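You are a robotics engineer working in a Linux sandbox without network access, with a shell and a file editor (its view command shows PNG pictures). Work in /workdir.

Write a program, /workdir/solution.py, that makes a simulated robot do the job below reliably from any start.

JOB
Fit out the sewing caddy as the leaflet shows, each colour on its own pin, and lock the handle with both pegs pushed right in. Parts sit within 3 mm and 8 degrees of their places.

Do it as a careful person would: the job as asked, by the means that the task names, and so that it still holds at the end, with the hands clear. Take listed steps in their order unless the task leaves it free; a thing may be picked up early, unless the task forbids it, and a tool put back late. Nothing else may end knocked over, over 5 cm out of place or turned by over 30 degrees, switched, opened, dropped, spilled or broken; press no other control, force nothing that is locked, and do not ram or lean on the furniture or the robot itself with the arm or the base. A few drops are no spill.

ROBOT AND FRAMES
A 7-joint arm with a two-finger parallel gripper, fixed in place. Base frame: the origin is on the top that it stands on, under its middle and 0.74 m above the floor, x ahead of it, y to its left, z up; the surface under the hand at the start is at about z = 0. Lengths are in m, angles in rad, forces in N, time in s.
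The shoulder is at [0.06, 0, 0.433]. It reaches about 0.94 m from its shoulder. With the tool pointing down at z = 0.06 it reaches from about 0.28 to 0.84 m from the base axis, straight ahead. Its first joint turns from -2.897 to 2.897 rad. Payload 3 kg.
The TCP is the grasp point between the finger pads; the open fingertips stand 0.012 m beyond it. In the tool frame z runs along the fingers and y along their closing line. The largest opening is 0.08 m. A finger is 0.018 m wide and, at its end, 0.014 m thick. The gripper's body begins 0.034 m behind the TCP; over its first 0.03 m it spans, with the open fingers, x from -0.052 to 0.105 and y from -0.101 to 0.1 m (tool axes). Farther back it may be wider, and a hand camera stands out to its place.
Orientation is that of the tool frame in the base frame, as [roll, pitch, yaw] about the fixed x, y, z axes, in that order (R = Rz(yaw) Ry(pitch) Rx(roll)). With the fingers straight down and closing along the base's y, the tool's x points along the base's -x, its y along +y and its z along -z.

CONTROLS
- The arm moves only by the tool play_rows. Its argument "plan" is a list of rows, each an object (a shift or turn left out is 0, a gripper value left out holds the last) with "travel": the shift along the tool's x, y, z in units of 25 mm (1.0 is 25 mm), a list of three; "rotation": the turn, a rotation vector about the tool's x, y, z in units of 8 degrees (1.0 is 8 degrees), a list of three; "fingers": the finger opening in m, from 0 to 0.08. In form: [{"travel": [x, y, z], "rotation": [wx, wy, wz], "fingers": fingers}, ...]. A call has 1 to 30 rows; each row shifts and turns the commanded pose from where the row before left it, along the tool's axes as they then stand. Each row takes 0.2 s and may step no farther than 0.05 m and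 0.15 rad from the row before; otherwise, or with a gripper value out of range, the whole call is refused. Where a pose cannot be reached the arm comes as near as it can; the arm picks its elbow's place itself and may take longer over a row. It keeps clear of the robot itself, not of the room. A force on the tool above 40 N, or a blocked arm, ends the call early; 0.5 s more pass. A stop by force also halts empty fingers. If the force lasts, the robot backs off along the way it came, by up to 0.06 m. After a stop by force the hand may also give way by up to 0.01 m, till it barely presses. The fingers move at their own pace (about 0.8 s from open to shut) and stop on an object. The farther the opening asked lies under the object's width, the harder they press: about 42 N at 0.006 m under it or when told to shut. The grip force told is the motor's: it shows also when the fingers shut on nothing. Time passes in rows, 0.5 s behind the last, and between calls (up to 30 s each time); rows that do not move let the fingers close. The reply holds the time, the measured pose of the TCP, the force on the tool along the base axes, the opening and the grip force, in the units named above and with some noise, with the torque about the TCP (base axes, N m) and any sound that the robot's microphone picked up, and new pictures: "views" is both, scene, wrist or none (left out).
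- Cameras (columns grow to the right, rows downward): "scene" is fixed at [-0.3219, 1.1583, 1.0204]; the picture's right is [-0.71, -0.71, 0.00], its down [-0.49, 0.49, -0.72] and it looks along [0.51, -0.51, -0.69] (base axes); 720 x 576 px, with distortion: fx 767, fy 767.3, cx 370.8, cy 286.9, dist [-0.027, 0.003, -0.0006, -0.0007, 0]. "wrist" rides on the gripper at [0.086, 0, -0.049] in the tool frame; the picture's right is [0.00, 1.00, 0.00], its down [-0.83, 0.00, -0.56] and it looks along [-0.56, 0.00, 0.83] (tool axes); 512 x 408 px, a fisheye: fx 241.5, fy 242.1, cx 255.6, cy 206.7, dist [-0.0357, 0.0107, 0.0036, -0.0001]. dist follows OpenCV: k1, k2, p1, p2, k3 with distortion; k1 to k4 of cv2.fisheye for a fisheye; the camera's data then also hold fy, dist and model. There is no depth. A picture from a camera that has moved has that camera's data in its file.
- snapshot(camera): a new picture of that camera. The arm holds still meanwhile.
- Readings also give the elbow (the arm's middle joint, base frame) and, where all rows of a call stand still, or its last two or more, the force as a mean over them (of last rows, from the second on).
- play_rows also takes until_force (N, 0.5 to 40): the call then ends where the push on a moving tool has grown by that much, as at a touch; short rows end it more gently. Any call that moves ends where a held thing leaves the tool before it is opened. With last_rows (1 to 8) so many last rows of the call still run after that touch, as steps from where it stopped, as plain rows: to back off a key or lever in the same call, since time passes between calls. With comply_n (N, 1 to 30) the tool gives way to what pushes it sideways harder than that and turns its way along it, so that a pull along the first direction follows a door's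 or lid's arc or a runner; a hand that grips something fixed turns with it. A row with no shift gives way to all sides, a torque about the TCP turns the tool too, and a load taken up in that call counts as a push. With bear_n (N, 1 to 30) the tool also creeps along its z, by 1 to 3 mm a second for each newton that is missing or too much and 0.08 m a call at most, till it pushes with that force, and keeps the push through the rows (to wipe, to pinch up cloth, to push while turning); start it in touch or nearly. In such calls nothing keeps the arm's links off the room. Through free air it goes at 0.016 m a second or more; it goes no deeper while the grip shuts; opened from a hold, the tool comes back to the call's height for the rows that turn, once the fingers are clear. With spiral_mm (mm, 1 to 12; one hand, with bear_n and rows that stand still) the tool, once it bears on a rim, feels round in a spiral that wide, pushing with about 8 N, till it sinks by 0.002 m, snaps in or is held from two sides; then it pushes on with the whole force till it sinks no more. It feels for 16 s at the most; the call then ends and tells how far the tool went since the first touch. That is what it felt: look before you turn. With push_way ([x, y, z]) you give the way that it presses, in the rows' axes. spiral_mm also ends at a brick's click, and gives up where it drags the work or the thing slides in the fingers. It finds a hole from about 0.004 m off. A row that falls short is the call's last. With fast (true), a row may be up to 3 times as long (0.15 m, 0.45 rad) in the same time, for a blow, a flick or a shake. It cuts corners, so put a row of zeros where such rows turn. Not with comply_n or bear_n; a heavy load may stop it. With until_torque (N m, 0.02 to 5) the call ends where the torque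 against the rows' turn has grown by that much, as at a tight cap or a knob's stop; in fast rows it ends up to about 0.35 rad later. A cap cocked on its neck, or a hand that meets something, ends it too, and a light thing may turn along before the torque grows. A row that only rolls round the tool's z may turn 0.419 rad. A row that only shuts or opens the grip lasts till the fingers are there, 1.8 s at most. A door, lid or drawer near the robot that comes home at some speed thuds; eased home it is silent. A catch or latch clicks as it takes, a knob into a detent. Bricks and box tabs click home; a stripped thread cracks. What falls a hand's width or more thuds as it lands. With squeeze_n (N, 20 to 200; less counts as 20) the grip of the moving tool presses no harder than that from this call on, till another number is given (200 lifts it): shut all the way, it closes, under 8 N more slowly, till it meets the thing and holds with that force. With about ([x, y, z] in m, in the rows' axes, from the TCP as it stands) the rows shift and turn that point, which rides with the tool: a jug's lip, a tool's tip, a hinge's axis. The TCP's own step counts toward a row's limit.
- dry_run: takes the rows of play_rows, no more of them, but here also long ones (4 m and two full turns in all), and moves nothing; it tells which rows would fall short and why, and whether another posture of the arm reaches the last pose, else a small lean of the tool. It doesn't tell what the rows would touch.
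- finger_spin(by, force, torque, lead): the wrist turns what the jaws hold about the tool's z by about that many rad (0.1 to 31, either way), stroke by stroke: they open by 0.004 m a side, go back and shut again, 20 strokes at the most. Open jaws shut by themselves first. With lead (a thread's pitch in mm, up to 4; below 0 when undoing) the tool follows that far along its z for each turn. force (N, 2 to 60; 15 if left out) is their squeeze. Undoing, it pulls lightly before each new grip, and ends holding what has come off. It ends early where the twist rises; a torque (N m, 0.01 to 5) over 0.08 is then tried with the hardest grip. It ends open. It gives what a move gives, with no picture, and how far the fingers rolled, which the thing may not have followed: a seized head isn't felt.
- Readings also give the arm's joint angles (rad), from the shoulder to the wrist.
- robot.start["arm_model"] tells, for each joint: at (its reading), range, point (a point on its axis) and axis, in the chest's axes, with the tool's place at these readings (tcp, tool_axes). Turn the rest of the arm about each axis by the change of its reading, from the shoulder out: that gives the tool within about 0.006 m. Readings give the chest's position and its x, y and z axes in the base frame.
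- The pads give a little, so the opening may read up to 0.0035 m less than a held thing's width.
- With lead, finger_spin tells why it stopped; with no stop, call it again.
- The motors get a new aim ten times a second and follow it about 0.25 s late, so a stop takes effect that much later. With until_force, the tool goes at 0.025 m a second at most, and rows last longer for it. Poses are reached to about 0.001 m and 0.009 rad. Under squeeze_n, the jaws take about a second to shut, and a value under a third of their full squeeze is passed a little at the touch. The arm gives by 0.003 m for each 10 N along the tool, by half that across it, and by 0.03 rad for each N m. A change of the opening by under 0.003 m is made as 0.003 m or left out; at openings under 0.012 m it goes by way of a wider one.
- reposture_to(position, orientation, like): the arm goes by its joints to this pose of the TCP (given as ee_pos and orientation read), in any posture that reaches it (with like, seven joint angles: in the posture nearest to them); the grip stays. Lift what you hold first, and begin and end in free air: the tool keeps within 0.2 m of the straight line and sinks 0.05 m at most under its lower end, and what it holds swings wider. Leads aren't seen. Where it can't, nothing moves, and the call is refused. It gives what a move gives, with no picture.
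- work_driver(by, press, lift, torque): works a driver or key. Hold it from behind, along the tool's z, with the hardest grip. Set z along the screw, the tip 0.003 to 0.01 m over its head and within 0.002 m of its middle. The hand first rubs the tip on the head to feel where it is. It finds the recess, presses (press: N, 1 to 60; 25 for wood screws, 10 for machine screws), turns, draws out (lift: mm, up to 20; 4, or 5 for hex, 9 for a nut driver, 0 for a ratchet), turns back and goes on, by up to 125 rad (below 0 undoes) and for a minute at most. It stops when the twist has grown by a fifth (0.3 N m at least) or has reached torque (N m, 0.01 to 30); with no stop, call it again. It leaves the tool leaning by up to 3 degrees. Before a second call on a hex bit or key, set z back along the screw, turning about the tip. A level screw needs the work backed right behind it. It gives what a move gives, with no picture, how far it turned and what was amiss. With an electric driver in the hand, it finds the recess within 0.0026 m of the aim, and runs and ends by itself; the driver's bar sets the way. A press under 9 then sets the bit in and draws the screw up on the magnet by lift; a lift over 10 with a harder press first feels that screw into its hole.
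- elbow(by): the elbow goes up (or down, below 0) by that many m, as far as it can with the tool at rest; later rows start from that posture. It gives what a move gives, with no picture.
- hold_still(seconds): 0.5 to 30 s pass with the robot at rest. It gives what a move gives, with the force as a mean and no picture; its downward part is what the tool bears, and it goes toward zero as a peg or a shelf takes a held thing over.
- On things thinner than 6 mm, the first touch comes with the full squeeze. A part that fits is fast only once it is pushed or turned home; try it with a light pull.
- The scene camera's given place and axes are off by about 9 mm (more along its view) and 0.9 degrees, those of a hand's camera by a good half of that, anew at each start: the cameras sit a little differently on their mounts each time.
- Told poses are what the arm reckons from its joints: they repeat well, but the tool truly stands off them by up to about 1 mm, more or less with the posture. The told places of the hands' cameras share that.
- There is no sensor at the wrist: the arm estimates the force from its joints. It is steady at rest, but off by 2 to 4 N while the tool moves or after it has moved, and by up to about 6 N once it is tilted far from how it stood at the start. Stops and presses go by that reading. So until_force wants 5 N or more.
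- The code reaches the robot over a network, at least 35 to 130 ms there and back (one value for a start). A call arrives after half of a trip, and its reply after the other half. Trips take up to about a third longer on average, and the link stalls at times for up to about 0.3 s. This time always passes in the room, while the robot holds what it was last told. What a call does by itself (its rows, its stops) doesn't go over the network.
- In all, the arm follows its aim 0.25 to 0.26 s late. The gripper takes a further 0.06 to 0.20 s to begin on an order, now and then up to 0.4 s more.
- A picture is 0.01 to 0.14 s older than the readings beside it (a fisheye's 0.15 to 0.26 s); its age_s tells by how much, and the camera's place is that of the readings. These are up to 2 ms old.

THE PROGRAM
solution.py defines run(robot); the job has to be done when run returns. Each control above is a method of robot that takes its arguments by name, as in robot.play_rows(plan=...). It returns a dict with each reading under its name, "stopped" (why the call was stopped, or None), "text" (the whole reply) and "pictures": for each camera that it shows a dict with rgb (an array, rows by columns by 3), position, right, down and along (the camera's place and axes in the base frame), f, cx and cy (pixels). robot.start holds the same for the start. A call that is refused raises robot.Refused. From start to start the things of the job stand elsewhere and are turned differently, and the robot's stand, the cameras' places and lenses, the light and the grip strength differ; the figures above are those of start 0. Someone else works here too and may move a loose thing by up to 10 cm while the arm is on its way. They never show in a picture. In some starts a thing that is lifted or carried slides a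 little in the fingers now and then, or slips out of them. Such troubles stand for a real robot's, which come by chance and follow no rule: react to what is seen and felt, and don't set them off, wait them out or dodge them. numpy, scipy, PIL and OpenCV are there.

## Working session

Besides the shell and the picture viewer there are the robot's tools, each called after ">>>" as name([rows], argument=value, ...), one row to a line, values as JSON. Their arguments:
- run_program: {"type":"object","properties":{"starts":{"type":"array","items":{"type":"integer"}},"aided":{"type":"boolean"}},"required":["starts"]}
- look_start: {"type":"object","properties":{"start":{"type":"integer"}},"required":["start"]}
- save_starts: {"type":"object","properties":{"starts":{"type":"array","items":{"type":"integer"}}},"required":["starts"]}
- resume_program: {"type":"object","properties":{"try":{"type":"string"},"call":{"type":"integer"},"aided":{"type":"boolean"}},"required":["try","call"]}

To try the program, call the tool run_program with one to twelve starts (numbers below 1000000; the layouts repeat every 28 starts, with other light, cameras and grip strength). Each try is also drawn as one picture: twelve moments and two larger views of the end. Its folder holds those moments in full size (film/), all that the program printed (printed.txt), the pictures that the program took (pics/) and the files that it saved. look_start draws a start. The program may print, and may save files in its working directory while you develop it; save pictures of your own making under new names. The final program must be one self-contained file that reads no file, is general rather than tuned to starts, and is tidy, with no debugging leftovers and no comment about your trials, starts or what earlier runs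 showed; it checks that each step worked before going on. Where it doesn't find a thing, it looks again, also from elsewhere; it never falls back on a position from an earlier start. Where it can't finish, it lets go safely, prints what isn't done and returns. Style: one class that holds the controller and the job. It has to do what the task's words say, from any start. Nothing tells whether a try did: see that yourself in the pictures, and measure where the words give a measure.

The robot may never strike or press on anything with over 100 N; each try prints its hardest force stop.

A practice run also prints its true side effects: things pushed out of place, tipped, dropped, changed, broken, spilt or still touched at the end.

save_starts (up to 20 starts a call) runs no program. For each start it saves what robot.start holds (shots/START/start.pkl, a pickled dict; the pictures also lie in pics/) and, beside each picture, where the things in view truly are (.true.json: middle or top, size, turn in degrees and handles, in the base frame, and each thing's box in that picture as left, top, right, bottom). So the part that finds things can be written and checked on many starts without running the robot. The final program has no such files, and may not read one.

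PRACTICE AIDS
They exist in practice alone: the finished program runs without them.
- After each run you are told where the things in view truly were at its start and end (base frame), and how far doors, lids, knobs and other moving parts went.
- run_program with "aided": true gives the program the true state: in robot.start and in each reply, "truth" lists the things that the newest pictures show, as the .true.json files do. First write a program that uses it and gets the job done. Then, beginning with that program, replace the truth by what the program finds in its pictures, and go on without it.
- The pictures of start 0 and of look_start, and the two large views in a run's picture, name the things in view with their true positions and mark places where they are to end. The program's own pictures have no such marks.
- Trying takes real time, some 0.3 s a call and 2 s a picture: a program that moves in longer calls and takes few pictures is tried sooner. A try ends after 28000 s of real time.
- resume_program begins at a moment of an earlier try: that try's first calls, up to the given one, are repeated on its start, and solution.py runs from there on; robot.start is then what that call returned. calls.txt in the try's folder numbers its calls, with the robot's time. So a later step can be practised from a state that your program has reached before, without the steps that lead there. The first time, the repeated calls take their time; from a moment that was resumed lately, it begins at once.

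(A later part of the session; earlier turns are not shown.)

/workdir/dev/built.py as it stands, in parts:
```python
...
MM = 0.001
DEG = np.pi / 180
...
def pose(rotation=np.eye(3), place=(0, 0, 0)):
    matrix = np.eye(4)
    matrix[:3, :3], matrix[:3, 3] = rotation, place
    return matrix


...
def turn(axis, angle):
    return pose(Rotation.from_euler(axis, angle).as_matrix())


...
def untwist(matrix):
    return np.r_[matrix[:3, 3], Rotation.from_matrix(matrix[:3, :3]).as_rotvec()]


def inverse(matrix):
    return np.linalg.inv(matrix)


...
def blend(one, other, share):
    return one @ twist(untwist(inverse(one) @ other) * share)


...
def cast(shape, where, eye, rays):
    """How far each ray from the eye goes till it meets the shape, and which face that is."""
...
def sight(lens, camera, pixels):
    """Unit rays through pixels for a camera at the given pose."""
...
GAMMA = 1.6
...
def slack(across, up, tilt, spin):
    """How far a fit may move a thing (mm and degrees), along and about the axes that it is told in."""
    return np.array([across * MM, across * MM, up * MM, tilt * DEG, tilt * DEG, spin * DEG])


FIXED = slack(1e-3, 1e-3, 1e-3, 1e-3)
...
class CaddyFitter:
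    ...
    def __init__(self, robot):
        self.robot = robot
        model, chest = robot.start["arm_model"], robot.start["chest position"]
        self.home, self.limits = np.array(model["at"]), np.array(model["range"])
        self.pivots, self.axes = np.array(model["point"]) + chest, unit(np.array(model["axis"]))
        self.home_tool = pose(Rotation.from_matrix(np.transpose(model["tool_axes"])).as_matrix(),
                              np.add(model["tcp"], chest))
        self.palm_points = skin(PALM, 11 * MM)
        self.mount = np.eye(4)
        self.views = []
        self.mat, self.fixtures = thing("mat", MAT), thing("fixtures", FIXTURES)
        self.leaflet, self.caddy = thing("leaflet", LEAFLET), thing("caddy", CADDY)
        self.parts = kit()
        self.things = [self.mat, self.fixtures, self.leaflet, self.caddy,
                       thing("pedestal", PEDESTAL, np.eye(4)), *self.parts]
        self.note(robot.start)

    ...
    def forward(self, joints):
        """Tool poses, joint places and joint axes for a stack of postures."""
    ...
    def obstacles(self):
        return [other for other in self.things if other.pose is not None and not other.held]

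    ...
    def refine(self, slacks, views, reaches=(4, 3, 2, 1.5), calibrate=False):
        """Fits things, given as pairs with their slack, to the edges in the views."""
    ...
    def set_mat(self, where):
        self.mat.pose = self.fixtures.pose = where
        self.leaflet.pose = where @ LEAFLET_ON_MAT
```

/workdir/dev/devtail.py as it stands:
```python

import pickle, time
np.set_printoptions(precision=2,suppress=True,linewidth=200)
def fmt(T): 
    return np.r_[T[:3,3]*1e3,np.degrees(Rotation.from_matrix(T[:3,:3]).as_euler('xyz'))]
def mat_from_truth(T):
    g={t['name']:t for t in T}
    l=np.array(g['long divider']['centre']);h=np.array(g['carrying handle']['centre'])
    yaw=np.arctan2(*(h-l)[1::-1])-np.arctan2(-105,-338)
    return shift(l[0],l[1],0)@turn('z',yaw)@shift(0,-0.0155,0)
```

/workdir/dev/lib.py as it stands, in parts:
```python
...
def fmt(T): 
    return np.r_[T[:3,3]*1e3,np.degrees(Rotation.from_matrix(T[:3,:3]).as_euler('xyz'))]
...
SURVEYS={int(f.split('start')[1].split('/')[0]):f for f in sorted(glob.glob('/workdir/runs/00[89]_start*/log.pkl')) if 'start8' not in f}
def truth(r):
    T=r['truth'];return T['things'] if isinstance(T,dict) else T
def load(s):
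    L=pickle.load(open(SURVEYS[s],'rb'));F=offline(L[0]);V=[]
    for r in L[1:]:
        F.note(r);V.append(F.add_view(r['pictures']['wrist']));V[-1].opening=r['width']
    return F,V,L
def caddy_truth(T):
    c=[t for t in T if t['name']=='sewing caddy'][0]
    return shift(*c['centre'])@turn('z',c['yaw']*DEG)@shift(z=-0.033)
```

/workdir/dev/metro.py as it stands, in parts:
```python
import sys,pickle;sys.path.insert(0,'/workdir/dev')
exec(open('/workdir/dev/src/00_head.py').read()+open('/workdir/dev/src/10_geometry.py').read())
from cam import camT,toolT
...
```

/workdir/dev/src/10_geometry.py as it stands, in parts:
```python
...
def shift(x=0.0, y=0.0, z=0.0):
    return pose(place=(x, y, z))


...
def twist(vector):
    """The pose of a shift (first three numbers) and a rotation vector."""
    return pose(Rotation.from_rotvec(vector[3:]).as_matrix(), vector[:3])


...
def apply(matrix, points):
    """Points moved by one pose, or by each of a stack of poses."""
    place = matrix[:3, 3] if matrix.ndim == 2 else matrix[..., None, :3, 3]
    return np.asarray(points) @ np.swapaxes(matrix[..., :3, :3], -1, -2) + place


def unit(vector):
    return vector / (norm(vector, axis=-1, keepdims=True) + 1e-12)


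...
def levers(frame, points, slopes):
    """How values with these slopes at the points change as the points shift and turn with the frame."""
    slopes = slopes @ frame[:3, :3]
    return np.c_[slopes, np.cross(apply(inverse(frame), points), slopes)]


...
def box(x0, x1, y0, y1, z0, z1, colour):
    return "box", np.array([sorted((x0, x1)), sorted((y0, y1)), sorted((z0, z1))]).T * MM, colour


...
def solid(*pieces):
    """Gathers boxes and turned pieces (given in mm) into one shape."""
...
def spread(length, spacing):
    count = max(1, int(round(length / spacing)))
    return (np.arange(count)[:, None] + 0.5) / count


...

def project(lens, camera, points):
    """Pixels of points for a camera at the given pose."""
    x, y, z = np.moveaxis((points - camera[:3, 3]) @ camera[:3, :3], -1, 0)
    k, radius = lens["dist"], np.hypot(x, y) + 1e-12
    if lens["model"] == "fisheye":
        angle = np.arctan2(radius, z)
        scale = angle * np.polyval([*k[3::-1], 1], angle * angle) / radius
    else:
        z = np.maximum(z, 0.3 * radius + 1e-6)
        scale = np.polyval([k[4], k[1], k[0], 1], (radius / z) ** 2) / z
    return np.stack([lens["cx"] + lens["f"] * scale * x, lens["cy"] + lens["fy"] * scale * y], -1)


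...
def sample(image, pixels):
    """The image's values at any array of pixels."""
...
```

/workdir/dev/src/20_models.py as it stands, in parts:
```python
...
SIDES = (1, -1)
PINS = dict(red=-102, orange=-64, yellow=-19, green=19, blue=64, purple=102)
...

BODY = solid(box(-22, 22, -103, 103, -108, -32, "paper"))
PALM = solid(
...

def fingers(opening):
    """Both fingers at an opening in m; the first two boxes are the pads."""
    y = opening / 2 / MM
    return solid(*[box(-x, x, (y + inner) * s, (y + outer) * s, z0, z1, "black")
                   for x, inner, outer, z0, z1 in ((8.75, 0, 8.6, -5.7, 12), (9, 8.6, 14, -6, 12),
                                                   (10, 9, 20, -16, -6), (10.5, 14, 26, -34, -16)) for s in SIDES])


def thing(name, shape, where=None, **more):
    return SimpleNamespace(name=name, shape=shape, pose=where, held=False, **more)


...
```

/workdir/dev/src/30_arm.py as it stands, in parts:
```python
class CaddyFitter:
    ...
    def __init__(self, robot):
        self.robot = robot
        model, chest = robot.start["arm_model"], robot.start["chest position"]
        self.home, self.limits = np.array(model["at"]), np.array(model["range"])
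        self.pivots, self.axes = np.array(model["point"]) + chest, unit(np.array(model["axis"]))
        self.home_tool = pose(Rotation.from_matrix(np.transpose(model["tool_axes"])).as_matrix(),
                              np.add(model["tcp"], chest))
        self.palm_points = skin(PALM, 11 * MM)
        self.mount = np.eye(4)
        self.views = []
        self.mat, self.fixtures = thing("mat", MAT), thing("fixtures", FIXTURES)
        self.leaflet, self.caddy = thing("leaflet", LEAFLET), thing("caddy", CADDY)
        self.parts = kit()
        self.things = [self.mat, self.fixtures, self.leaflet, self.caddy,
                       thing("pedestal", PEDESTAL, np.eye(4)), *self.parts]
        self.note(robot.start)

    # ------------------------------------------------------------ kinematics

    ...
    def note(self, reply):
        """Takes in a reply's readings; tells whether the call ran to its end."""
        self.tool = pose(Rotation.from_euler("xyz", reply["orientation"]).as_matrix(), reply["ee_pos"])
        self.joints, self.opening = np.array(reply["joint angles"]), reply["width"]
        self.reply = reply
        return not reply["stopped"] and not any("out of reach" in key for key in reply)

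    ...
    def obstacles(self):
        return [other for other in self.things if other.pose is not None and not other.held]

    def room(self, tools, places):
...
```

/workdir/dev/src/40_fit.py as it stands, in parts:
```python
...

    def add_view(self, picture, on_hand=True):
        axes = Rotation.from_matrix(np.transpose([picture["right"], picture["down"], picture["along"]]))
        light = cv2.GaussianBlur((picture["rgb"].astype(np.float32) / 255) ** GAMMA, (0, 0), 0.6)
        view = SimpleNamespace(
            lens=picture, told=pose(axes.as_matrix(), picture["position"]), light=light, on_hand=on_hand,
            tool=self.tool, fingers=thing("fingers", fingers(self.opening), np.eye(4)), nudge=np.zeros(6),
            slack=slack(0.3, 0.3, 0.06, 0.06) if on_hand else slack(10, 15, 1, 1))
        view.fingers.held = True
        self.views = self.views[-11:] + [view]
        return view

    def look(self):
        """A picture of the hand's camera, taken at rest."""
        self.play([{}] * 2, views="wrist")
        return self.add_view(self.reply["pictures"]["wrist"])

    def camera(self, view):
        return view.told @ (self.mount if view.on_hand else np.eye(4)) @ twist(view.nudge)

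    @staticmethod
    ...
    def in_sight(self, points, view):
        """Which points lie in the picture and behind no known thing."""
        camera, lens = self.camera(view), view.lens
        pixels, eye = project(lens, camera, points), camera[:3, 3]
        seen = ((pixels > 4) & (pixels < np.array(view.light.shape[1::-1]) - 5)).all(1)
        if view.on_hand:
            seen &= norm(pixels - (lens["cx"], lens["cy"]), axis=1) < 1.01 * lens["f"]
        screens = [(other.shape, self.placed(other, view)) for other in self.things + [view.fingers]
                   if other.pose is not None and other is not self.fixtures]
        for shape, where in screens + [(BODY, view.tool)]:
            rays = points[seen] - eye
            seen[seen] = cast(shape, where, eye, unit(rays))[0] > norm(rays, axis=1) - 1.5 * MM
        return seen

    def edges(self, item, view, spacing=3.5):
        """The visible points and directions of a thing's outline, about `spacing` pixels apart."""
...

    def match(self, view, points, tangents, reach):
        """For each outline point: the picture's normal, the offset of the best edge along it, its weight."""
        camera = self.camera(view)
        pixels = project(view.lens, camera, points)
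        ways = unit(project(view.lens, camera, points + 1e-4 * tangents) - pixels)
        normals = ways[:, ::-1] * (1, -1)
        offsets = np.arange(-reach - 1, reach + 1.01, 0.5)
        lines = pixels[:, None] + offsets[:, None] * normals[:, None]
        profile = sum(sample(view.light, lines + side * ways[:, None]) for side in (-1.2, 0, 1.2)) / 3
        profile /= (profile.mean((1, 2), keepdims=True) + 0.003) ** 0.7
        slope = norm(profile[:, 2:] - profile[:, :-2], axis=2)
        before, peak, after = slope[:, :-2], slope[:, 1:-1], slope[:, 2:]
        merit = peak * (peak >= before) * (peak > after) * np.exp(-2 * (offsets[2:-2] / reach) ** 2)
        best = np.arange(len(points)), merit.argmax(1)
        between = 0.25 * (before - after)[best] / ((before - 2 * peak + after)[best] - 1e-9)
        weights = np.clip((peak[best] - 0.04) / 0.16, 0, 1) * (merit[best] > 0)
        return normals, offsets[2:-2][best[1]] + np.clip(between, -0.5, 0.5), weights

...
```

View /workdir/pics/a.png

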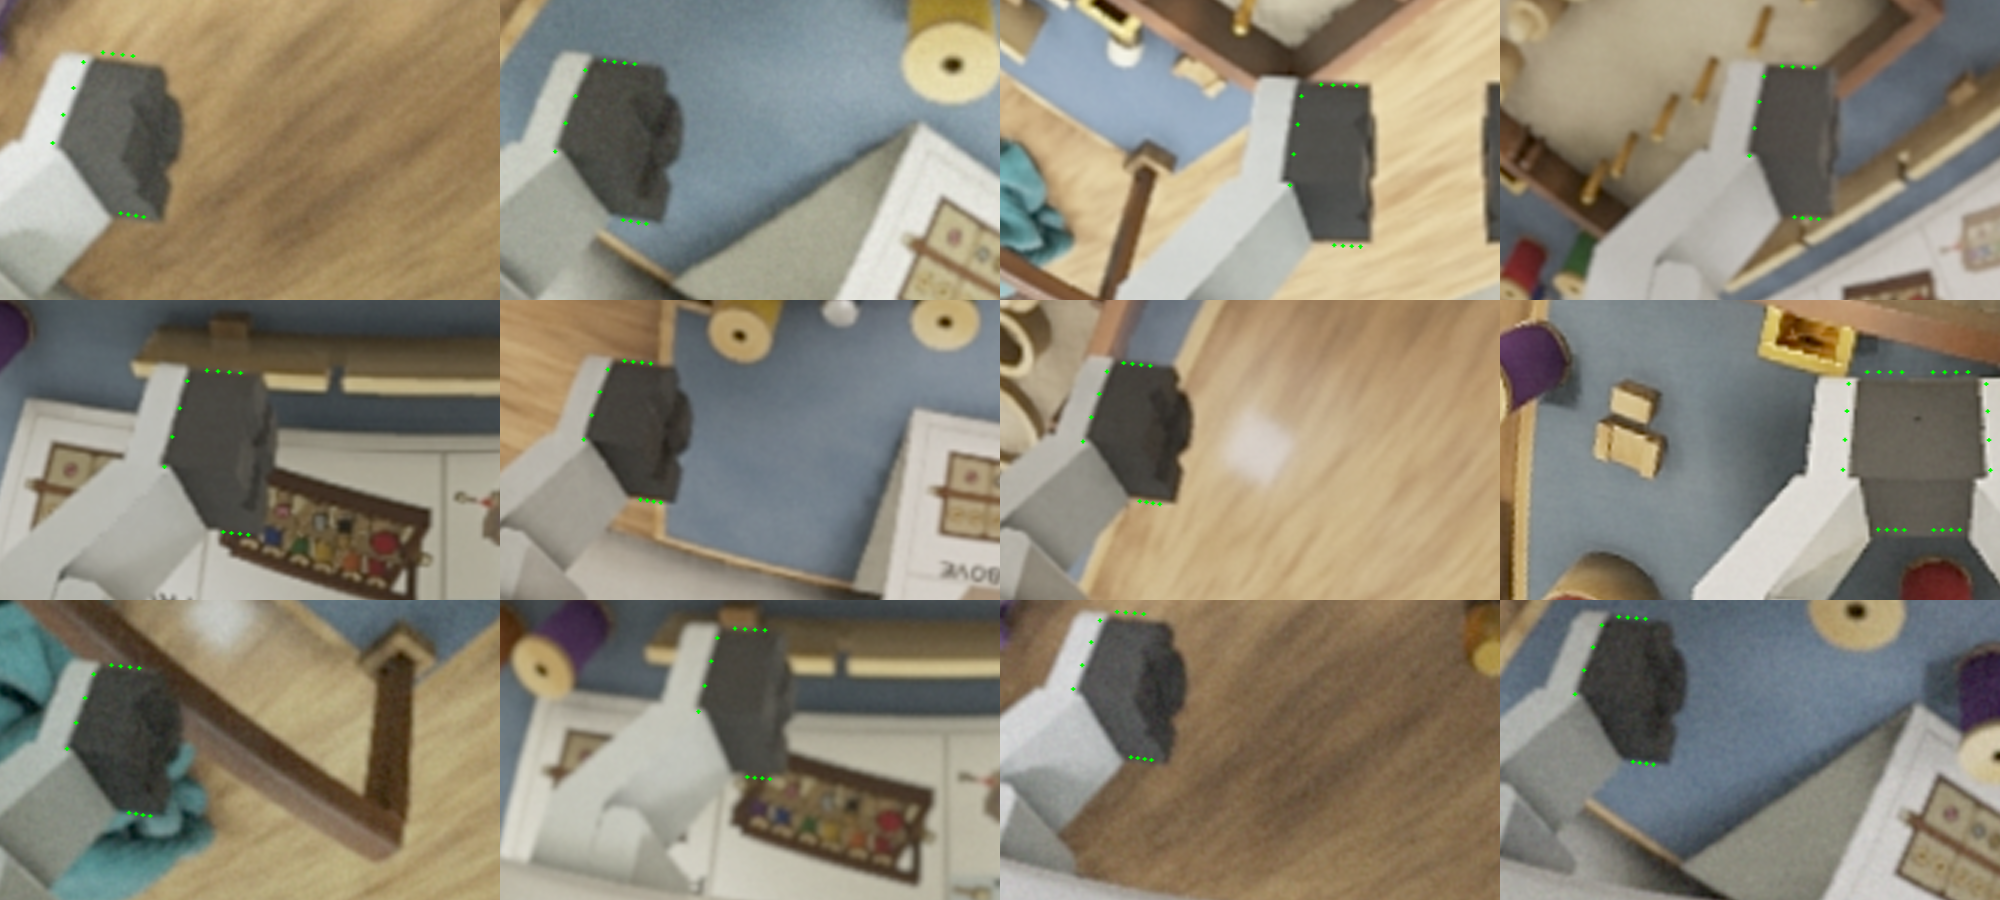

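```bash
cd /workdir/dev; cat > t7.py <<'E'
from lib import *
cal=pickle.load(open('cal0.pkl','rb'))
N=pose(Rotation.from_euler('y',-34.23,degrees=True).as_matrix()@Rotation.from_euler('z',90,degrees=True).as_matrix(),(0.086,0,-0.0478))
for s in (0,1,4,10,12):
    F,V,L=load(s)
    E=np.array([untwist(inverse(N)@inverse(v.tool)@v.told) for v in V])*1e3
    print(s,'told-in-tool mean',E.mean(0),'sd',E.std(0))
    m=F.match
    F.match=lambda view,P,t,reach:(lambda r:(r[0],r[1],r[2]*(norm(P-view.tool[:3,3],axis=1)>0.07)))(m(view,P,t,reach))
    told=[v.told for v in V];fk=F.forward(np.array([r['joint angles'] for r in L[1:]]))[0]
    for mode in ('told','tool','mean','fk'):
        F.mount,M,F.caddy.pose=cal[s];F.set_mat(M)
        for v,t,k in zip(V,told,fk):
            v.told={'told':t,'tool':v.tool@N,'mean':blend(t,v.tool@N,.5),'fk':k@N}[mode];v.nudge*=0;v.slack=slack(.3,.3,.2,.2)
        F.refine([(F.caddy,slack(3,3,2,2)),(F.mat,slack(3,3,.5,.5)),(F.leaflet,slack(3,3,1,1))],V,(3,2,1.5),True)
        print('   ',mode,(np.std([v.nudge for v in V],0)*1e3))
E
OMP_NUM_THREADS=1 python t7.py
```

```text
0 told-in-tool mean [-0.16  0.26  0.26 -0.15  0.03  1.47] sd [0.29 0.64 0.21 1.6  1.17 0.71]
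    told [0.09 0.08 0.13 0.73 1.   0.69]
    tool [0.13 0.09 0.07 1.04 0.87 0.81]
    mean [0.11 0.08 0.08 0.72 0.86 0.71]
    fk [0.12 0.14 0.08 1.09 1.   1.81]
1 told-in-tool mean [ 0.02  0.5   0.14 -0.24 -0.02 -1.09] sd [0.36 0.22 0.14 1.52 1.17 0.67]
    told [0.09 0.12 0.1  0.9  1.02 0.6 ]
    tool [0.11 0.08 0.07 0.52 1.15 0.92]
    mean [0.09 0.1  0.07 0.69 1.06 0.76]
    fk [0.14 0.12 0.23 1.23 1.5  0.98]
4 told-in-tool mean [-0.    0.4  -0.01  0.33  0.09  0.54] sd [0.33 0.3  0.21 0.69 0.74 0.51]
    told [0.13 0.06 0.15 0.59 0.47 0.43]
    tool [0.1  0.07 0.09 1.   0.63 0.66]
    mean [0.12 0.06 0.12 0.78 0.51 0.49]
    fk [0.17 0.13 0.14 1.03 0.88 0.98]
10 told-in-tool mean [-0.14  0.37  0.06 -0.26  0.11 -0.3 ] sd [0.23 0.44 0.16 0.8  0.88 0.76]
    told [0.13 0.06 0.18 0.66 1.16 0.66]
    tool [0.1  0.07 0.11 0.66 1.25 0.73]
    mean [0.11 0.07 0.14 0.67 1.23 0.61]
    fk [0.12 0.1  0.17 1.06 1.63 0.81]
12 told-in-tool mean [ 0.09  0.23  0.36 -0.15 -0.23  0.6 ] sd [0.45 0.38 0.24 1.02 0.87 0.72]
    told [0.12 0.07 0.09 1.24 0.45 0.55]
    tool [0.13 0.1  0.1  0.84 0.34 0.87]
    mean [0.13 0.09 0.09 1.03 0.29 0.69]
    fk [0.16 0.16 0.23 1.49 0.88 1.68]
```

```bash
cd /workdir/dev; python - <<'E'
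s=open('src/40_fit.py').read()
old=s[s.index('    def add_view('):s.index('    def look(')]
new='''    def add_view(self, picture, on_hand=True):
        """Keeps a picture. For the hand's camera, its told place and the tool's reading are averaged."""
        light = cv2.GaussianBlur((picture["rgb"].astype(np.float32) / 255) ** GAMMA, (0, 0), 0.6)
        tool = blend(self.tool, told_camera(picture) @ inverse(self.told_mount), 0.5) if on_hand else self.tool
        view = SimpleNamespace(
            lens=picture, light=light, on_hand=on_hand, tool=tool, opening=self.opening, nudge=np.zeros(6),
            slack=slack(0.2, 0.2, 0.07, 0.07) if on_hand else slack(10, 15, 1, 1))
        self.views = self.views[-11:] + [view]
        return view

'''
s=s.replace(old,new)
s=s.replace('''        return view.told @ (self.mount if view.on_hand else np.eye(4)) @ twist(view.nudge)
''','''        return (view.tool @ self.mount if view.on_hand else told_camera(view.lens)) @ twist(view.nudge)
''')
s=s.replace('''for other in self.things + [view.fingers]
                   if other''','''for other in self.things
                   if other''')
s=s.replace('''screens + [(BODY, view.tool)]:''','''screens + [(BODY, view.tool), (fingers(view.opening), view.tool)]:''')
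old=s[s.index('    def match('):]
new='''    def match(self, view, camera, points, tangents, reach):
        """Finds the best edge within `reach` pixels across each outline point.

        Gives how far it is, how that changes as the point moves, and how much it is to be trusted.
        """
        pixels = project(view.lens, camera, points)
        spans = (project(view.lens, camera, points[:, None] + 1e-6 * np.eye(3)) - pixels[:, None]) / 1e-6
        ways = unit((spans * tangents[..., None]).sum(1))
        normals = ways[:, ::-1] * (1, -1)
        ticks = np.arange(-reach - 1, reach + 1.01, 0.5)
        lines = pixels[:, None] + ticks[:, None] * normals[:, None]
        profile = sum(sample(view.light, lines + side * ways[:, None]) for side in (-1.2, 0, 1.2)) / 3
        profile /= (profile.mean((1, 2), keepdims=True) + 0.003) ** 0.7
        slope = norm(profile[:, 2:] - profile[:, :-2], axis=2)
        before, peak, after = slope[:, :-2], slope[:, 1:-1], slope[:, 2:]
        merit = peak * (peak >= before) * (peak > after) * np.exp(-2 * (ticks[2:-2] / reach) ** 2)
        best = np.arange(len(points)), merit.argmax(1)
        between = 0.25 * (before - after)[best] / ((before - 2 * peak + after)[best] - 1e-9)
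        offsets = ticks[2:-2][best[1]] + np.clip(between, -0.5, 0.5)
        trust = np.clip((peak[best] - 0.04) / 0.16, 0, 1) * (merit[best] > 0) / (1 + (4 * offsets / reach) ** 2)
        return offsets, (spans * normals[:, None]).sum(2), trust

    def refine(self, slacks, views, reaches=(4, 3, 2, 1.5), calibrate=False):
        """Fits things, given as pairs with their slack, to the edges in the views.

        With `calibrate`, the place of the hand's camera is fitted too, helped by the finger pads.
        """
        sigma = np.concatenate([given for _, given in slacks] + [view.slack for view in views]
                               + [slack(6, 8, 0.7, 0.7) if calibrate else FIXED])
        moved = np.array([np.zeros(6) for _ in slacks] + [view.nudge for view in views] + [np.zeros(6)])
        for reach in reaches:
            normal, pull = np.diag(sigma ** -2), -moved.ravel() / sigma ** 2
            pivots = [pose(place=apply(item.pose, item.shape.middle)) for item, _ in slacks]
            for j, view in enumerate(views, len(slacks)):
                marks = [(*self.edges(item, view), i, item.held) for i, (item, _) in enumerate(slacks)]
                if calibrate and view.on_hand:
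                    points, tangents = pad_edges(view.opening)
                    marks.append((apply(view.tool, points), tangents @ view.tool[:3, :3].T, None, True))
                for points, tangents, i, held in marks:
                    camera = view.tool @ self.mount if held and view.on_hand else self.camera(view)
                    offsets, slopes, trust = self.match(view, camera, points, tangents, reach)
                    jacobian = np.zeros((len(points), len(moved), 6))
                    if i is not None:
                        jacobian[:, i] = levers(view.tool @ pivots[i] if held else pivots[i], points, slopes)
                    jacobian[:, j] = -levers(camera, points, slopes) * (not held)
                    jacobian[:, -1] = -levers(camera, points, slopes) * view.on_hand
                    jacobian = jacobian.reshape(-1, len(sigma))
                    normal += jacobian.T @ (jacobian * trust[:, None])
                    pull += jacobian.T @ (trust * offsets)
            steps = np.linalg.solve(normal, pull).reshape(-1, 6)
            moved += steps
            for (item, _), pivot, step in zip(slacks, pivots, steps):
                item.pose = pivot @ twist(step) @ inverse(pivot) @ item.pose
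            for view, nudge in zip(views, moved[len(slacks):]):
                view.nudge = nudge.copy()
            self.mount = self.mount @ twist(steps[-1])

'''
s=s.replace(old,new);open('src/40_fit.py','w').write(s)
s=open('src/30_arm.py').read()
s=s.replace("        self.mount = np.eye(4)\n","").replace('''        self.note(robot.start)
''','''        self.note(robot.start)
        self.mount = self.told_mount = inverse(self.tool) @ told_camera(robot.start["pictures"]["wrist"])
''');open('src/30_arm.py','w').write(s)
s=open('src/10_geometry.py').read()
s=s.replace('''def project(lens''','''def told_camera(picture):
    axes = Rotation.from_matrix(np.transpose([picture["right"], picture["down"], picture["along"]]))
    return pose(axes.as_matrix(), picture["position"])


def project(lens''');open('src/10_geometry.py','w').write(s)
s=open('src/20_models.py').read()
s=s.replace('''def thing(name''','''def pad_edges(opening):
    """Points and directions of the pads' tips, outer edges and far top edges, as the hand's camera sees them."""
    ends = PAD_LINES * MM + (0, opening / 2, 0)
    ends = np.vstack([ends, ends * (1, -1, 1)])
    ways = ends[:, 1:] - ends[:, :1]
    return (ends[:, :1] + spread(8, 1) * ways).reshape(-1, 3), unit(ways[:, 0]).repeat(8, 0)


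def thing(name''').replace('''def fingers(opening):
    """Both fingers at an opening in m; the first two boxes are the pads."""
    y = opening / 2 / MM
    return solid(*[box(-x, x, (y + inner) * s, (y + outer) * s, z0, z1, "black")
                   for x, inner, outer, z0, z1 in ((8.75, 0, 8.6, -5.7, 12), (9, 8.6, 14, -6, 12),
                                                   (10, 9, 20, -16, -6), (10.5, 14, 26, -34, -16)) for s in SIDES])
''','''def fingers(opening):
    y = opening / 2 / MM
    return solid(*[box(-x, x, (y + inner) * s, (y + outer) * s, z0, z1, "black") for s in SIDES
                   for x, inner, outer, z0, z1 in ((9, 0, 14, -6, 12), (10, 7, 20, -16, -6), (10.5, 12, 26, -34, -16))])
''').replace('''BODY = solid''','''PAD_LINES = np.array([[(9.8, 1.5, 9.4), (9.8, 7, 9.4)], [(9.8, 8.7, 8), (9.8, 8.7, -5)], [(-7.3, 6, -5.6), (-7.3, 1.5, -5.6)]])
BODY = solid''');open('src/20_models.py','w').write(s)
E
cat > t8.py <<'E'
from lib import *
from scipy.optimize import least_squares
D=[];pe=pad_edges
import lib
for s in sorted(SURVEYS):
    F,V,L=load(s);T=truth(L[0]);M=mat_from_truth(T)@shift(y=.0025);F.set_mat(M);F.caddy.pose=C=caddy_truth(T)
    lib.pad_edges=lambda o:(np.zeros((0,3)),np.zeros((0,3)))
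    F.refine([(F.caddy,slack(1,1,2,.5)),(F.mat,slack(1,.5,.1,.1))],V,(12,12,9,9,6,4),True)
    for v in V:v.nudge*=0
    F.refine([(F.caddy,slack(3,3,2,2))],V,(3,2,1.5,1.5),True)
    print(s,'mount',fmt(inverse(F.told_mount)@F.mount),'dcaddy',fmt(inverse(C)@F.caddy.pose),'nud',(np.std([v.nudge for v in V],0)*1e3).round(1),flush=True)
    if np.std([v.nudge for v in V],0).max()<0.001:D.append((F,V,F.mount))
pickle.dump([(m,) for F,V,m in D],open('cal1.pkl','wb'))
def segs(p,o):
    xa,za,y1,y2,xc=p;zc=-5.6
    lib.PAD_LINES=np.array([[(xa,1.5,za),(xa,7,za)],[(xa,y1,za-1.5),(xa,y2,za-14.5)],[(xc,6,zc),(xc,1.5,zc)]]);return pe(o)
z=np.r_[9.8,9.4,8.7,8.7,-7.3,np.zeros(3*len(D))]
for reach in (5,3,2,2):
    T=[]
    for k,(F,V,m) in enumerate(D):
        mt=shift(*z[5+3*k:8+3*k]*MM)@m
        for v in V:
            P,t=segs(z[:5],v.opening);off,sl,w=F.match(v,mt,P,t,reach);T.append((k,v.opening,P-z[5+3*k:8+3*k]*MM,off,sl,w))
    def res(z):
        return np.concatenate([w**.5*(((segs(z[:5],o)[0]-z[5+3*k:8+3*k]*MM-P)*sl).sum(1)-off) for k,o,P,off,sl,w in T]+[z[5:]*0.3])
    r=least_squares(res,z,max_nfev=3);z=r.x
    print(z[:5],np.median(np.abs(r.fun)),flush=True)
R=r.fun[:-3*len(D)].reshape(-1,6,8);print(np.median(R,0),np.median(np.abs(R),(0,2)))
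print(z[5:].reshape(-1,3).T)
E
OMP_NUM_THREADS=1 python t8.py
```

```text
0 mount [-2.25  2.93  6.48  0.27 -0.24 -0.49] dcaddy [-0.18 -0.16 -0.75 -0.06  0.13  0.03] nud [0.  0.  0.  0.3 0.4 0.3]
1 mount [ 1.9   0.88  2.66 -0.06 -0.08  0.09] dcaddy [ 0.65 -0.18  0.8  -0.06 -0.02  0.03] nud [0.  0.  0.  0.5 0.5 0.4]
4 mount [-0.19  1.65 -4.49  0.61  0.03 -0.07] dcaddy [-0.66 -0.27 -0.02 -0.09  0.08  0.02] nud [0.  0.  0.1 0.3 0.1 0.4]
5 mount [ 3.9  -0.65 -0.57  0.03  0.63 -0.17] dcaddy [-0.17 -1.23  4.73  0.05  0.26  0.28] nud [0.1 0.1 0.1 0.8 1.3 0.9]
6 mount [-5.75  4.05  7.17  0.22 -0.13 -0.34] dcaddy [-0.57  0.11 -0.31  0.14  1.72 -0.12] nud [0.1 0.1 0.1 1.2 1.  1. ]
7 mount [-1.67  2.14  4.84  0.11 -0.06 -0.27] dcaddy [ 0.17 -0.22 -0.2  -0.05  0.01 -0.06] nud [0.  0.  0.1 0.5 0.3 0.4]
10 mount [ 1.45 -2.38 -7.32 -0.18 -0.1  -0.01] dcaddy [ 0.51  0.61 -0.99 -0.09  0.02 -0.09] nud [0.1 0.  0.1 0.4 0.3 0.3]
11 mount [ 2.14  0.16 -0.57 -0.12  0.59  0.12] dcaddy [-0.44 -0.07  0.1  -0.04  0.04  0.33] nud [0.  0.  0.  0.5 0.4 0.3]
12 mount [ 0.64  0.44 -2.1   0.57 -0.17  0.11] dcaddy [-0.23 -0.26 -0.62 -0.05  0.02 -0.24] nud [0.  0.  0.  0.3 0.3 0.4]
14 mount [-1.27  4.81 -8.39  0.2  -0.38 -0.05] dcaddy [ 0.04 -0.09 -0.5   0.01  0.01 -0.13] nud [0.  0.  0.  0.2 0.4 0.3]
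15 mount [ 1.91  5.47 -6.38  0.   -0.2   0.16] dcaddy [-1.06  0.17 -1.54 -0.12  0.03  0.39] nud [0.  0.  0.  0.4 0.3 0.4]
16 mount [ 1.64  3.38 -5.27 -0.45 -0.66 -0.54] dcaddy [ 0.28 -0.49 -0.41 -0.18  0.02 -0.03] nud [0.1 0.  0.1 0.3 0.3 0.4]
17 mount [-0.8   4.09 -7.09 -0.28 -0.17  0.36] dcaddy [ 0.55 -0.35  1.58 -0.17 -0.03 -0.05] nud [0.1 0.1 0.1 0.5 0.3 0.3]
[ 9.92  9.66  8.69  8.79 -6.82] 0.22722398779046074
[ 9.54  9.85  8.91  9.03 -6.91] 0.18877584146705553
[ 9.02 10.18  9.22  9.34 -7.02] 0.12774970418723636
[ 8.79 10.38  9.36  9.46 -6.92] 0.12350654377416018
[[ 0.04 -0.01 -0.02 -0.07 -0.09 -0.08 -0.13 -0.16]
 [ 0.02 -0.03 -0.01 -0.02  0.   -0.01  0.    0.  ]
 [-0.07 -0.03  0.01  0.02  0.03  0.04  0.07  0.08]
 [-0.2  -0.16 -0.14 -0.11 -0.05 -0.01 -0.02  0.01]
 [-0.01  0.    0.    0.    0.    0.03  0.03 -0.06]
 [ 0.12  0.07  0.05  0.03  0.02  0.01  0.   -0.05]] [0.23 0.08 0.1  0.18 0.09 0.12]
[[ 0.22  0.02 -0.01 -0.19 -0.04 -0.1   0.08  0.06  0.39 -0.33 -0.11]
 [-0.22 -0.22 -0.58 -0.07 -0.13 -0.13 -0.8  -0.62 -0.36 -0.14 -0.61]
 [ 0.17  1.22  0.72  0.64  0.04  1.26  0.76  0.59 -0.01  0.58  2.37]]
```

```bash
cd /workdir/dev; python - <<'E'
s=open('src/20_models.py').read()
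import re
s=re.sub(r'PAD_LINES = .*\n','PAD_LINES = np.array([[(8.8, 1.5, 9.4), (8.8, 7, 9.4)], [(8.8, 9.4, 8), (8.8, 9.4, -5)],\n                      [(-6.9, 6, -6.6), (-6.9, 1.5, -6.6)]])\n',s)
open('src/20_models.py','w').write(s)
E
cat >> lib.py <<'E'
NAMES={'pincushion':'pincushion','steel thimble':'thimble','needle case':'needle case','wound bobbin':'bobbin','carrying handle':'handle','locking peg':'peg','long divider':'long divider','cross divider':'cross divider',**{c+' cotton reel':c+' reel' for c in PINS}}
def set_truth(F,T,only_upright=True):
    for p in F.parts:p.pose=None
    for t in T:
        if t['name'] not in NAMES or t['name']=='locking peg' or t['tilt']>1:continue
        p=[p for p in F.parts if p.name==NAMES[t['name']] and p.pose is None][0]
        p.pose=shift(*t['centre'])@turn('z',t['yaw']*DEG)@shift(*-p.shape.middle)
E
cat > t9.py <<'E'
from lib import *
from collections import defaultdict
S=defaultdict(list);cal={}
for s in sorted(SURVEYS):
    F,V,L=load(s);T=truth(L[0]);M=mat_from_truth(T)@shift(y=.0025);F.set_mat(M);F.caddy.pose=C=caddy_truth(T)
    # coarse pad search
    g=np.arange(-15,15.1,1.5)*MM;G=np.stack(np.meshgrid(g,g,g),-1).reshape(-1,1,3);sc=0
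    for v in V[:4]:
        P,t=pad_edges(v.opening);out=np.repeat([[0,0,1],[0,1,0],[-1,0,0],[0,0,1],[0,-1,0],[-1,0,0]],8,0)*MM;im=np.log(v.light.sum(2)+.02)
        sc=sc+(sample(im,project(v.lens,F.mount,P+out-G))-sample(im,project(v.lens,F.mount,P-out-G))).mean(1)
    F.mount=shift(*G[sc.argmax(),0])@F.mount
    F.refine([],V[:4],(3,2),True)
    F.refine([(F.caddy,slack(3,2,2,1))],V,(5,4,3,2,1.5),True)
    set_truth(F,T);C1=inverse(C)@F.caddy.pose
    F.refine([(F.mat,slack(3,.5,.2,.2))],V,(4,3,2))
    print(s,G[sc.argmax(),0]*1e3,'mount',fmt(inverse(F.told_mount)@F.mount),'dcaddy',fmt(C1),'nud',(np.std([v.nudge for v in V],0)*1e3).round(1).max(),'dmat',fmt(inverse(M)@F.mat.pose)[:3],flush=True)
    cal[s]=F.mount,F.mat.pose,F.caddy.pose
    for vi,v in enumerate(V):
        px=np.stack(np.meshgrid(np.arange(0,512,2.),np.arange(0,280,2.)),-1);cam=F.camera(v);rays=sight(v.lens,cam,px).reshape(-1,3)
        best=np.full(len(rays),np.inf);lab=np.full(len(rays),-1);names=[]
        for o in F.obstacles():
            if o.name in('pedestal',):continue
            d,f=cast(o.shape,o.pose,cam[:3,3],rays);k=d<best;best[k]=d[k]
            nm=[('table' if c=='wood' else 'wall') if o.name=='fixtures' else c for c in o.shape.colours]
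            for c in nm:
                if c not in names:names.append(c)
            lab[k]=np.array([names.index(c) for c in nm])[f[k]]
        lab=lab.reshape(px.shape[:2]).astype(np.float32);ok=(cv2.erode(lab,np.ones((3,3)))==cv2.dilate(lab,np.ones((3,3))))&(norm(px-(256,206),axis=2)<240)
        rgb=cv2.GaussianBlur(v.lens['rgb'].astype(np.float32),(0,0),0.8)[:280:2,::2]
        for i,c in enumerate(names):
            x=rgb[ok&(lab==i)]
            if len(x):S[c].append(np.c_[x,np.full(len(x),s),np.full(len(x),vi)][np.random.permutation(len(x))[:300]])
pickle.dump(cal,open('cal0.pkl','wb'));pickle.dump({c:np.vstack(x) for c,x in S.items()},open('cols.pkl','wb'))
E
OMP_NUM_THREADS=1 python t9.py
cat > t10.py <<'E'
from lib import *
S=pickle.load(open('cols.pkl','rb'))
for c,x in S.items():
    h=cv2.cvtColor((x[None,:,:3]/255).astype(np.float32),cv2.COLOR_RGB2HSV)[0]
    m=np.degrees(np.angle(np.exp(1j*np.radians(h[:,0])).mean()));h[:,0]=(h[:,0]-m+180)%360-180+m
    print('%-7s'%c,'%6d'%len(x),'H',np.percentile(h[:,0],[3,15,50,85,97]).round(0),'S',np.percentile(h[:,1],[3,15,50,85,97]),'V',np.percentile(h[:,2],[3,15,50,85,97]))
E
python t10.py
```

```text
0 [-4.5 -3.   3. ] mount [-2.44  3.19  5.69  0.26 -0.23 -0.46] dcaddy [-0.09 -0.09  0.11 -0.08  0.12  0.01] nud 0.5 dmat [-0.07  0.17 -0.39]
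1 [-1.5  1.5  1.5] mount [ 1.68  0.72  2.88 -0.07 -0.05  0.13] dcaddy [ 0.66 -0.21  0.52 -0.06 -0.04  0.  ] nud 0.8 dmat [-0.71  0.37 -0.44]
4 [ 3.   0.  -4.5] mount [-0.74  1.81 -4.73  0.62  0.07 -0.01] dcaddy [-0.64 -0.19  0.25 -0.11  0.09 -0.02] nud 0.5 dmat [-0.43  0.09 -0.43]
5 [0. 6. 3.] mount [ 5.95 -1.31  3.63 -0.01  0.44 -0.01] dcaddy [-1.09  0.24  0.71 -0.07  0.13  0.06] nud 0.7 dmat [-1.04  0.46 -0.37]
6 [-6.  -7.5  6. ] mount [-7.93  1.06  9.52 -0.27 -0.12 -0.33] dcaddy [-0.72 -0.04 -0.64 -0.12  1.64 -0.16] nud 1.9 dmat [ 0.6  -0.88 -0.89]
7 [-4.5 -1.5  3. ] mount [-1.73  2.53  4.6   0.15 -0.05 -0.26] dcaddy [ 0.2  -0.14  0.14 -0.07  0.02 -0.06] nud 0.5 dmat [ 0.47  0.19 -0.37]
10 [ 6.   1.5 -6. ] mount [ 1.32 -1.78 -8.16 -0.13 -0.09 -0.02] dcaddy [ 0.59  0.66 -0.02 -0.1   0.01 -0.09] nud 0.5 dmat [ 0.71  0.93 -0.79]
11 [ 1.5  3.  -1.5] mount [ 2.    0.09 -0.28 -0.12  0.6   0.12] dcaddy [-0.43 -0.06 -0.2  -0.06  0.04  0.32] nud 0.4 dmat [ 0.33  0.37 -0.42]
12 [ 1.5  0.  -1.5] mount [-0.15  0.5  -2.32  0.56 -0.12  0.16] dcaddy [-0.33 -0.23 -0.38 -0.04  0.01 -0.26] nud 0.4 dmat [ 0.06  0.42 -0.48]
14 [  1.5  -3.  -10.5] mount [-1.95  4.98 -8.73  0.2  -0.3  -0.  ] dcaddy [ 0.08 -0.06 -0.18 -0.    0.04 -0.14] nud 0.5 dmat [ 0.13  0.22 -0.54]
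15 [  0.    1.5 -10.5] mount [ 1.61  5.71 -7.39 -0.   -0.19  0.24] dcaddy [-0.98  0.07 -0.51 -0.11  0.04  0.32] nud 0.7 dmat [ 0.04 -0.63 -0.38]
16 [ 0.   1.5 -7.5] mount [ 1.5   3.96 -5.56 -0.38 -0.64 -0.52] dcaddy [ 0.3  -0.44 -0.01 -0.17  0.03 -0.04] nud 0.4 dmat [ 0.29 -0.11 -0.38]
17 [ 0.  -1.5 -7.5] mount [-1.46  3.3  -5.76 -0.33 -0.09  0.42] dcaddy [ 0.42 -0.35  0.05 -0.18  0.02 -0.08] nud 0.9 dmat [ 0.73  0.04 -0.35]
wood     33462 H [32. 35. 39. 45. 50.] S [0.22 0.32 0.48 0.57 0.63] V [0.19 0.31 0.52 0.75 0.88]
mat      34500 H [-179. -163. -155. -149. -147.] S [0.1  0.16 0.21 0.27 0.3 ] V [0.16 0.25 0.39 0.52 0.62]
table    34500 H [-56.  30.  35.  41.  67.] S [0.09 0.36 0.49 0.57 0.62] V [0.12 0.33 0.58 0.72 0.83]
wall     11216 H [36. 39. 47. 56. 70.] S [0.05 0.09 0.15 0.21 0.26] V [0.14 0.4  0.58 0.69 0.8 ]
paper    16402 H [ 22.  33.  41.  59. 119.] S [0.02 0.04 0.11 0.35 0.52] V [0.32 0.48 0.67 0.8  0.89]
felt     32765 H [38. 40. 44. 49. 58.] S [0.13 0.18 0.28 0.37 0.41] V [0.28 0.43 0.62 0.75 0.86]
walnut   34382 H [15. 22. 26. 29. 33.] S [0.28 0.42 0.53 0.63 0.75] V [0.09 0.15 0.29 0.54 0.68]
brass    10546 H [25. 32. 41. 48. 53.] S [0.22 0.52 0.7  0.85 0.96] V [0.1  0.17 0.34 0.63 0.85]
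black     1027 H [-70.  25.  33. 202. 211.] S [0.06 0.2  0.36 0.56 0.66] V [0.03 0.05 0.1  0.18 0.26]
orange    3422 H [18. 19. 20. 22. 23.] S [0.76 0.79 0.83 0.88 0.9 ] V [0.17 0.25 0.36 0.5  0.62]
yellow    2476 H [40. 41. 42. 44. 47.] S [0.75 0.78 0.82 0.86 0.89] V [0.17 0.23 0.31 0.43 0.52]
green     2727 H [ 90.  97. 106. 113. 117.] S [0.46 0.49 0.53 0.59 0.62] V [0.11 0.14 0.2  0.27 0.34]
purple    2828 H [-89. -84. -77. -65. -52.] S [0.4  0.47 0.51 0.55 0.59] V [0.07 0.12 0.17 0.23 0.29]
velvet   12097 H [-4. -3. -1.  1.  4.] S [0.49 0.59 0.71 0.76 0.78] V [0.32 0.41 0.53 0.65 0.73]
steel      215 H [-321. -175. -148.   -2.   31.] S [0.03 0.06 0.15 0.26 0.33] V [0.1  0.14 0.21 0.35 0.41]
shine      389 H [ 14.  37.  59.  97. 185.] S [0.01 0.02 0.06 0.12 0.15] V [0.43 0.55 0.66 0.82 0.98]
pink      1034 H [-28. -18. -10.  -3.   5.] S [0.09 0.11 0.19 0.36 0.43] V [0.46 0.58 0.74 0.85 0.92]
red       1930 H [-2. -1.  1.  3.  5.] S [0.67 0.71 0.75 0.79 0.83] V [0.13 0.18 0.26 0.37 0.46]
blue      2081 H [-137. -136. -135. -133. -131.] S [0.52 0.58 0.65 0.69 0.72] V [0.13 0.17 0.26 0.35 0.46]
```

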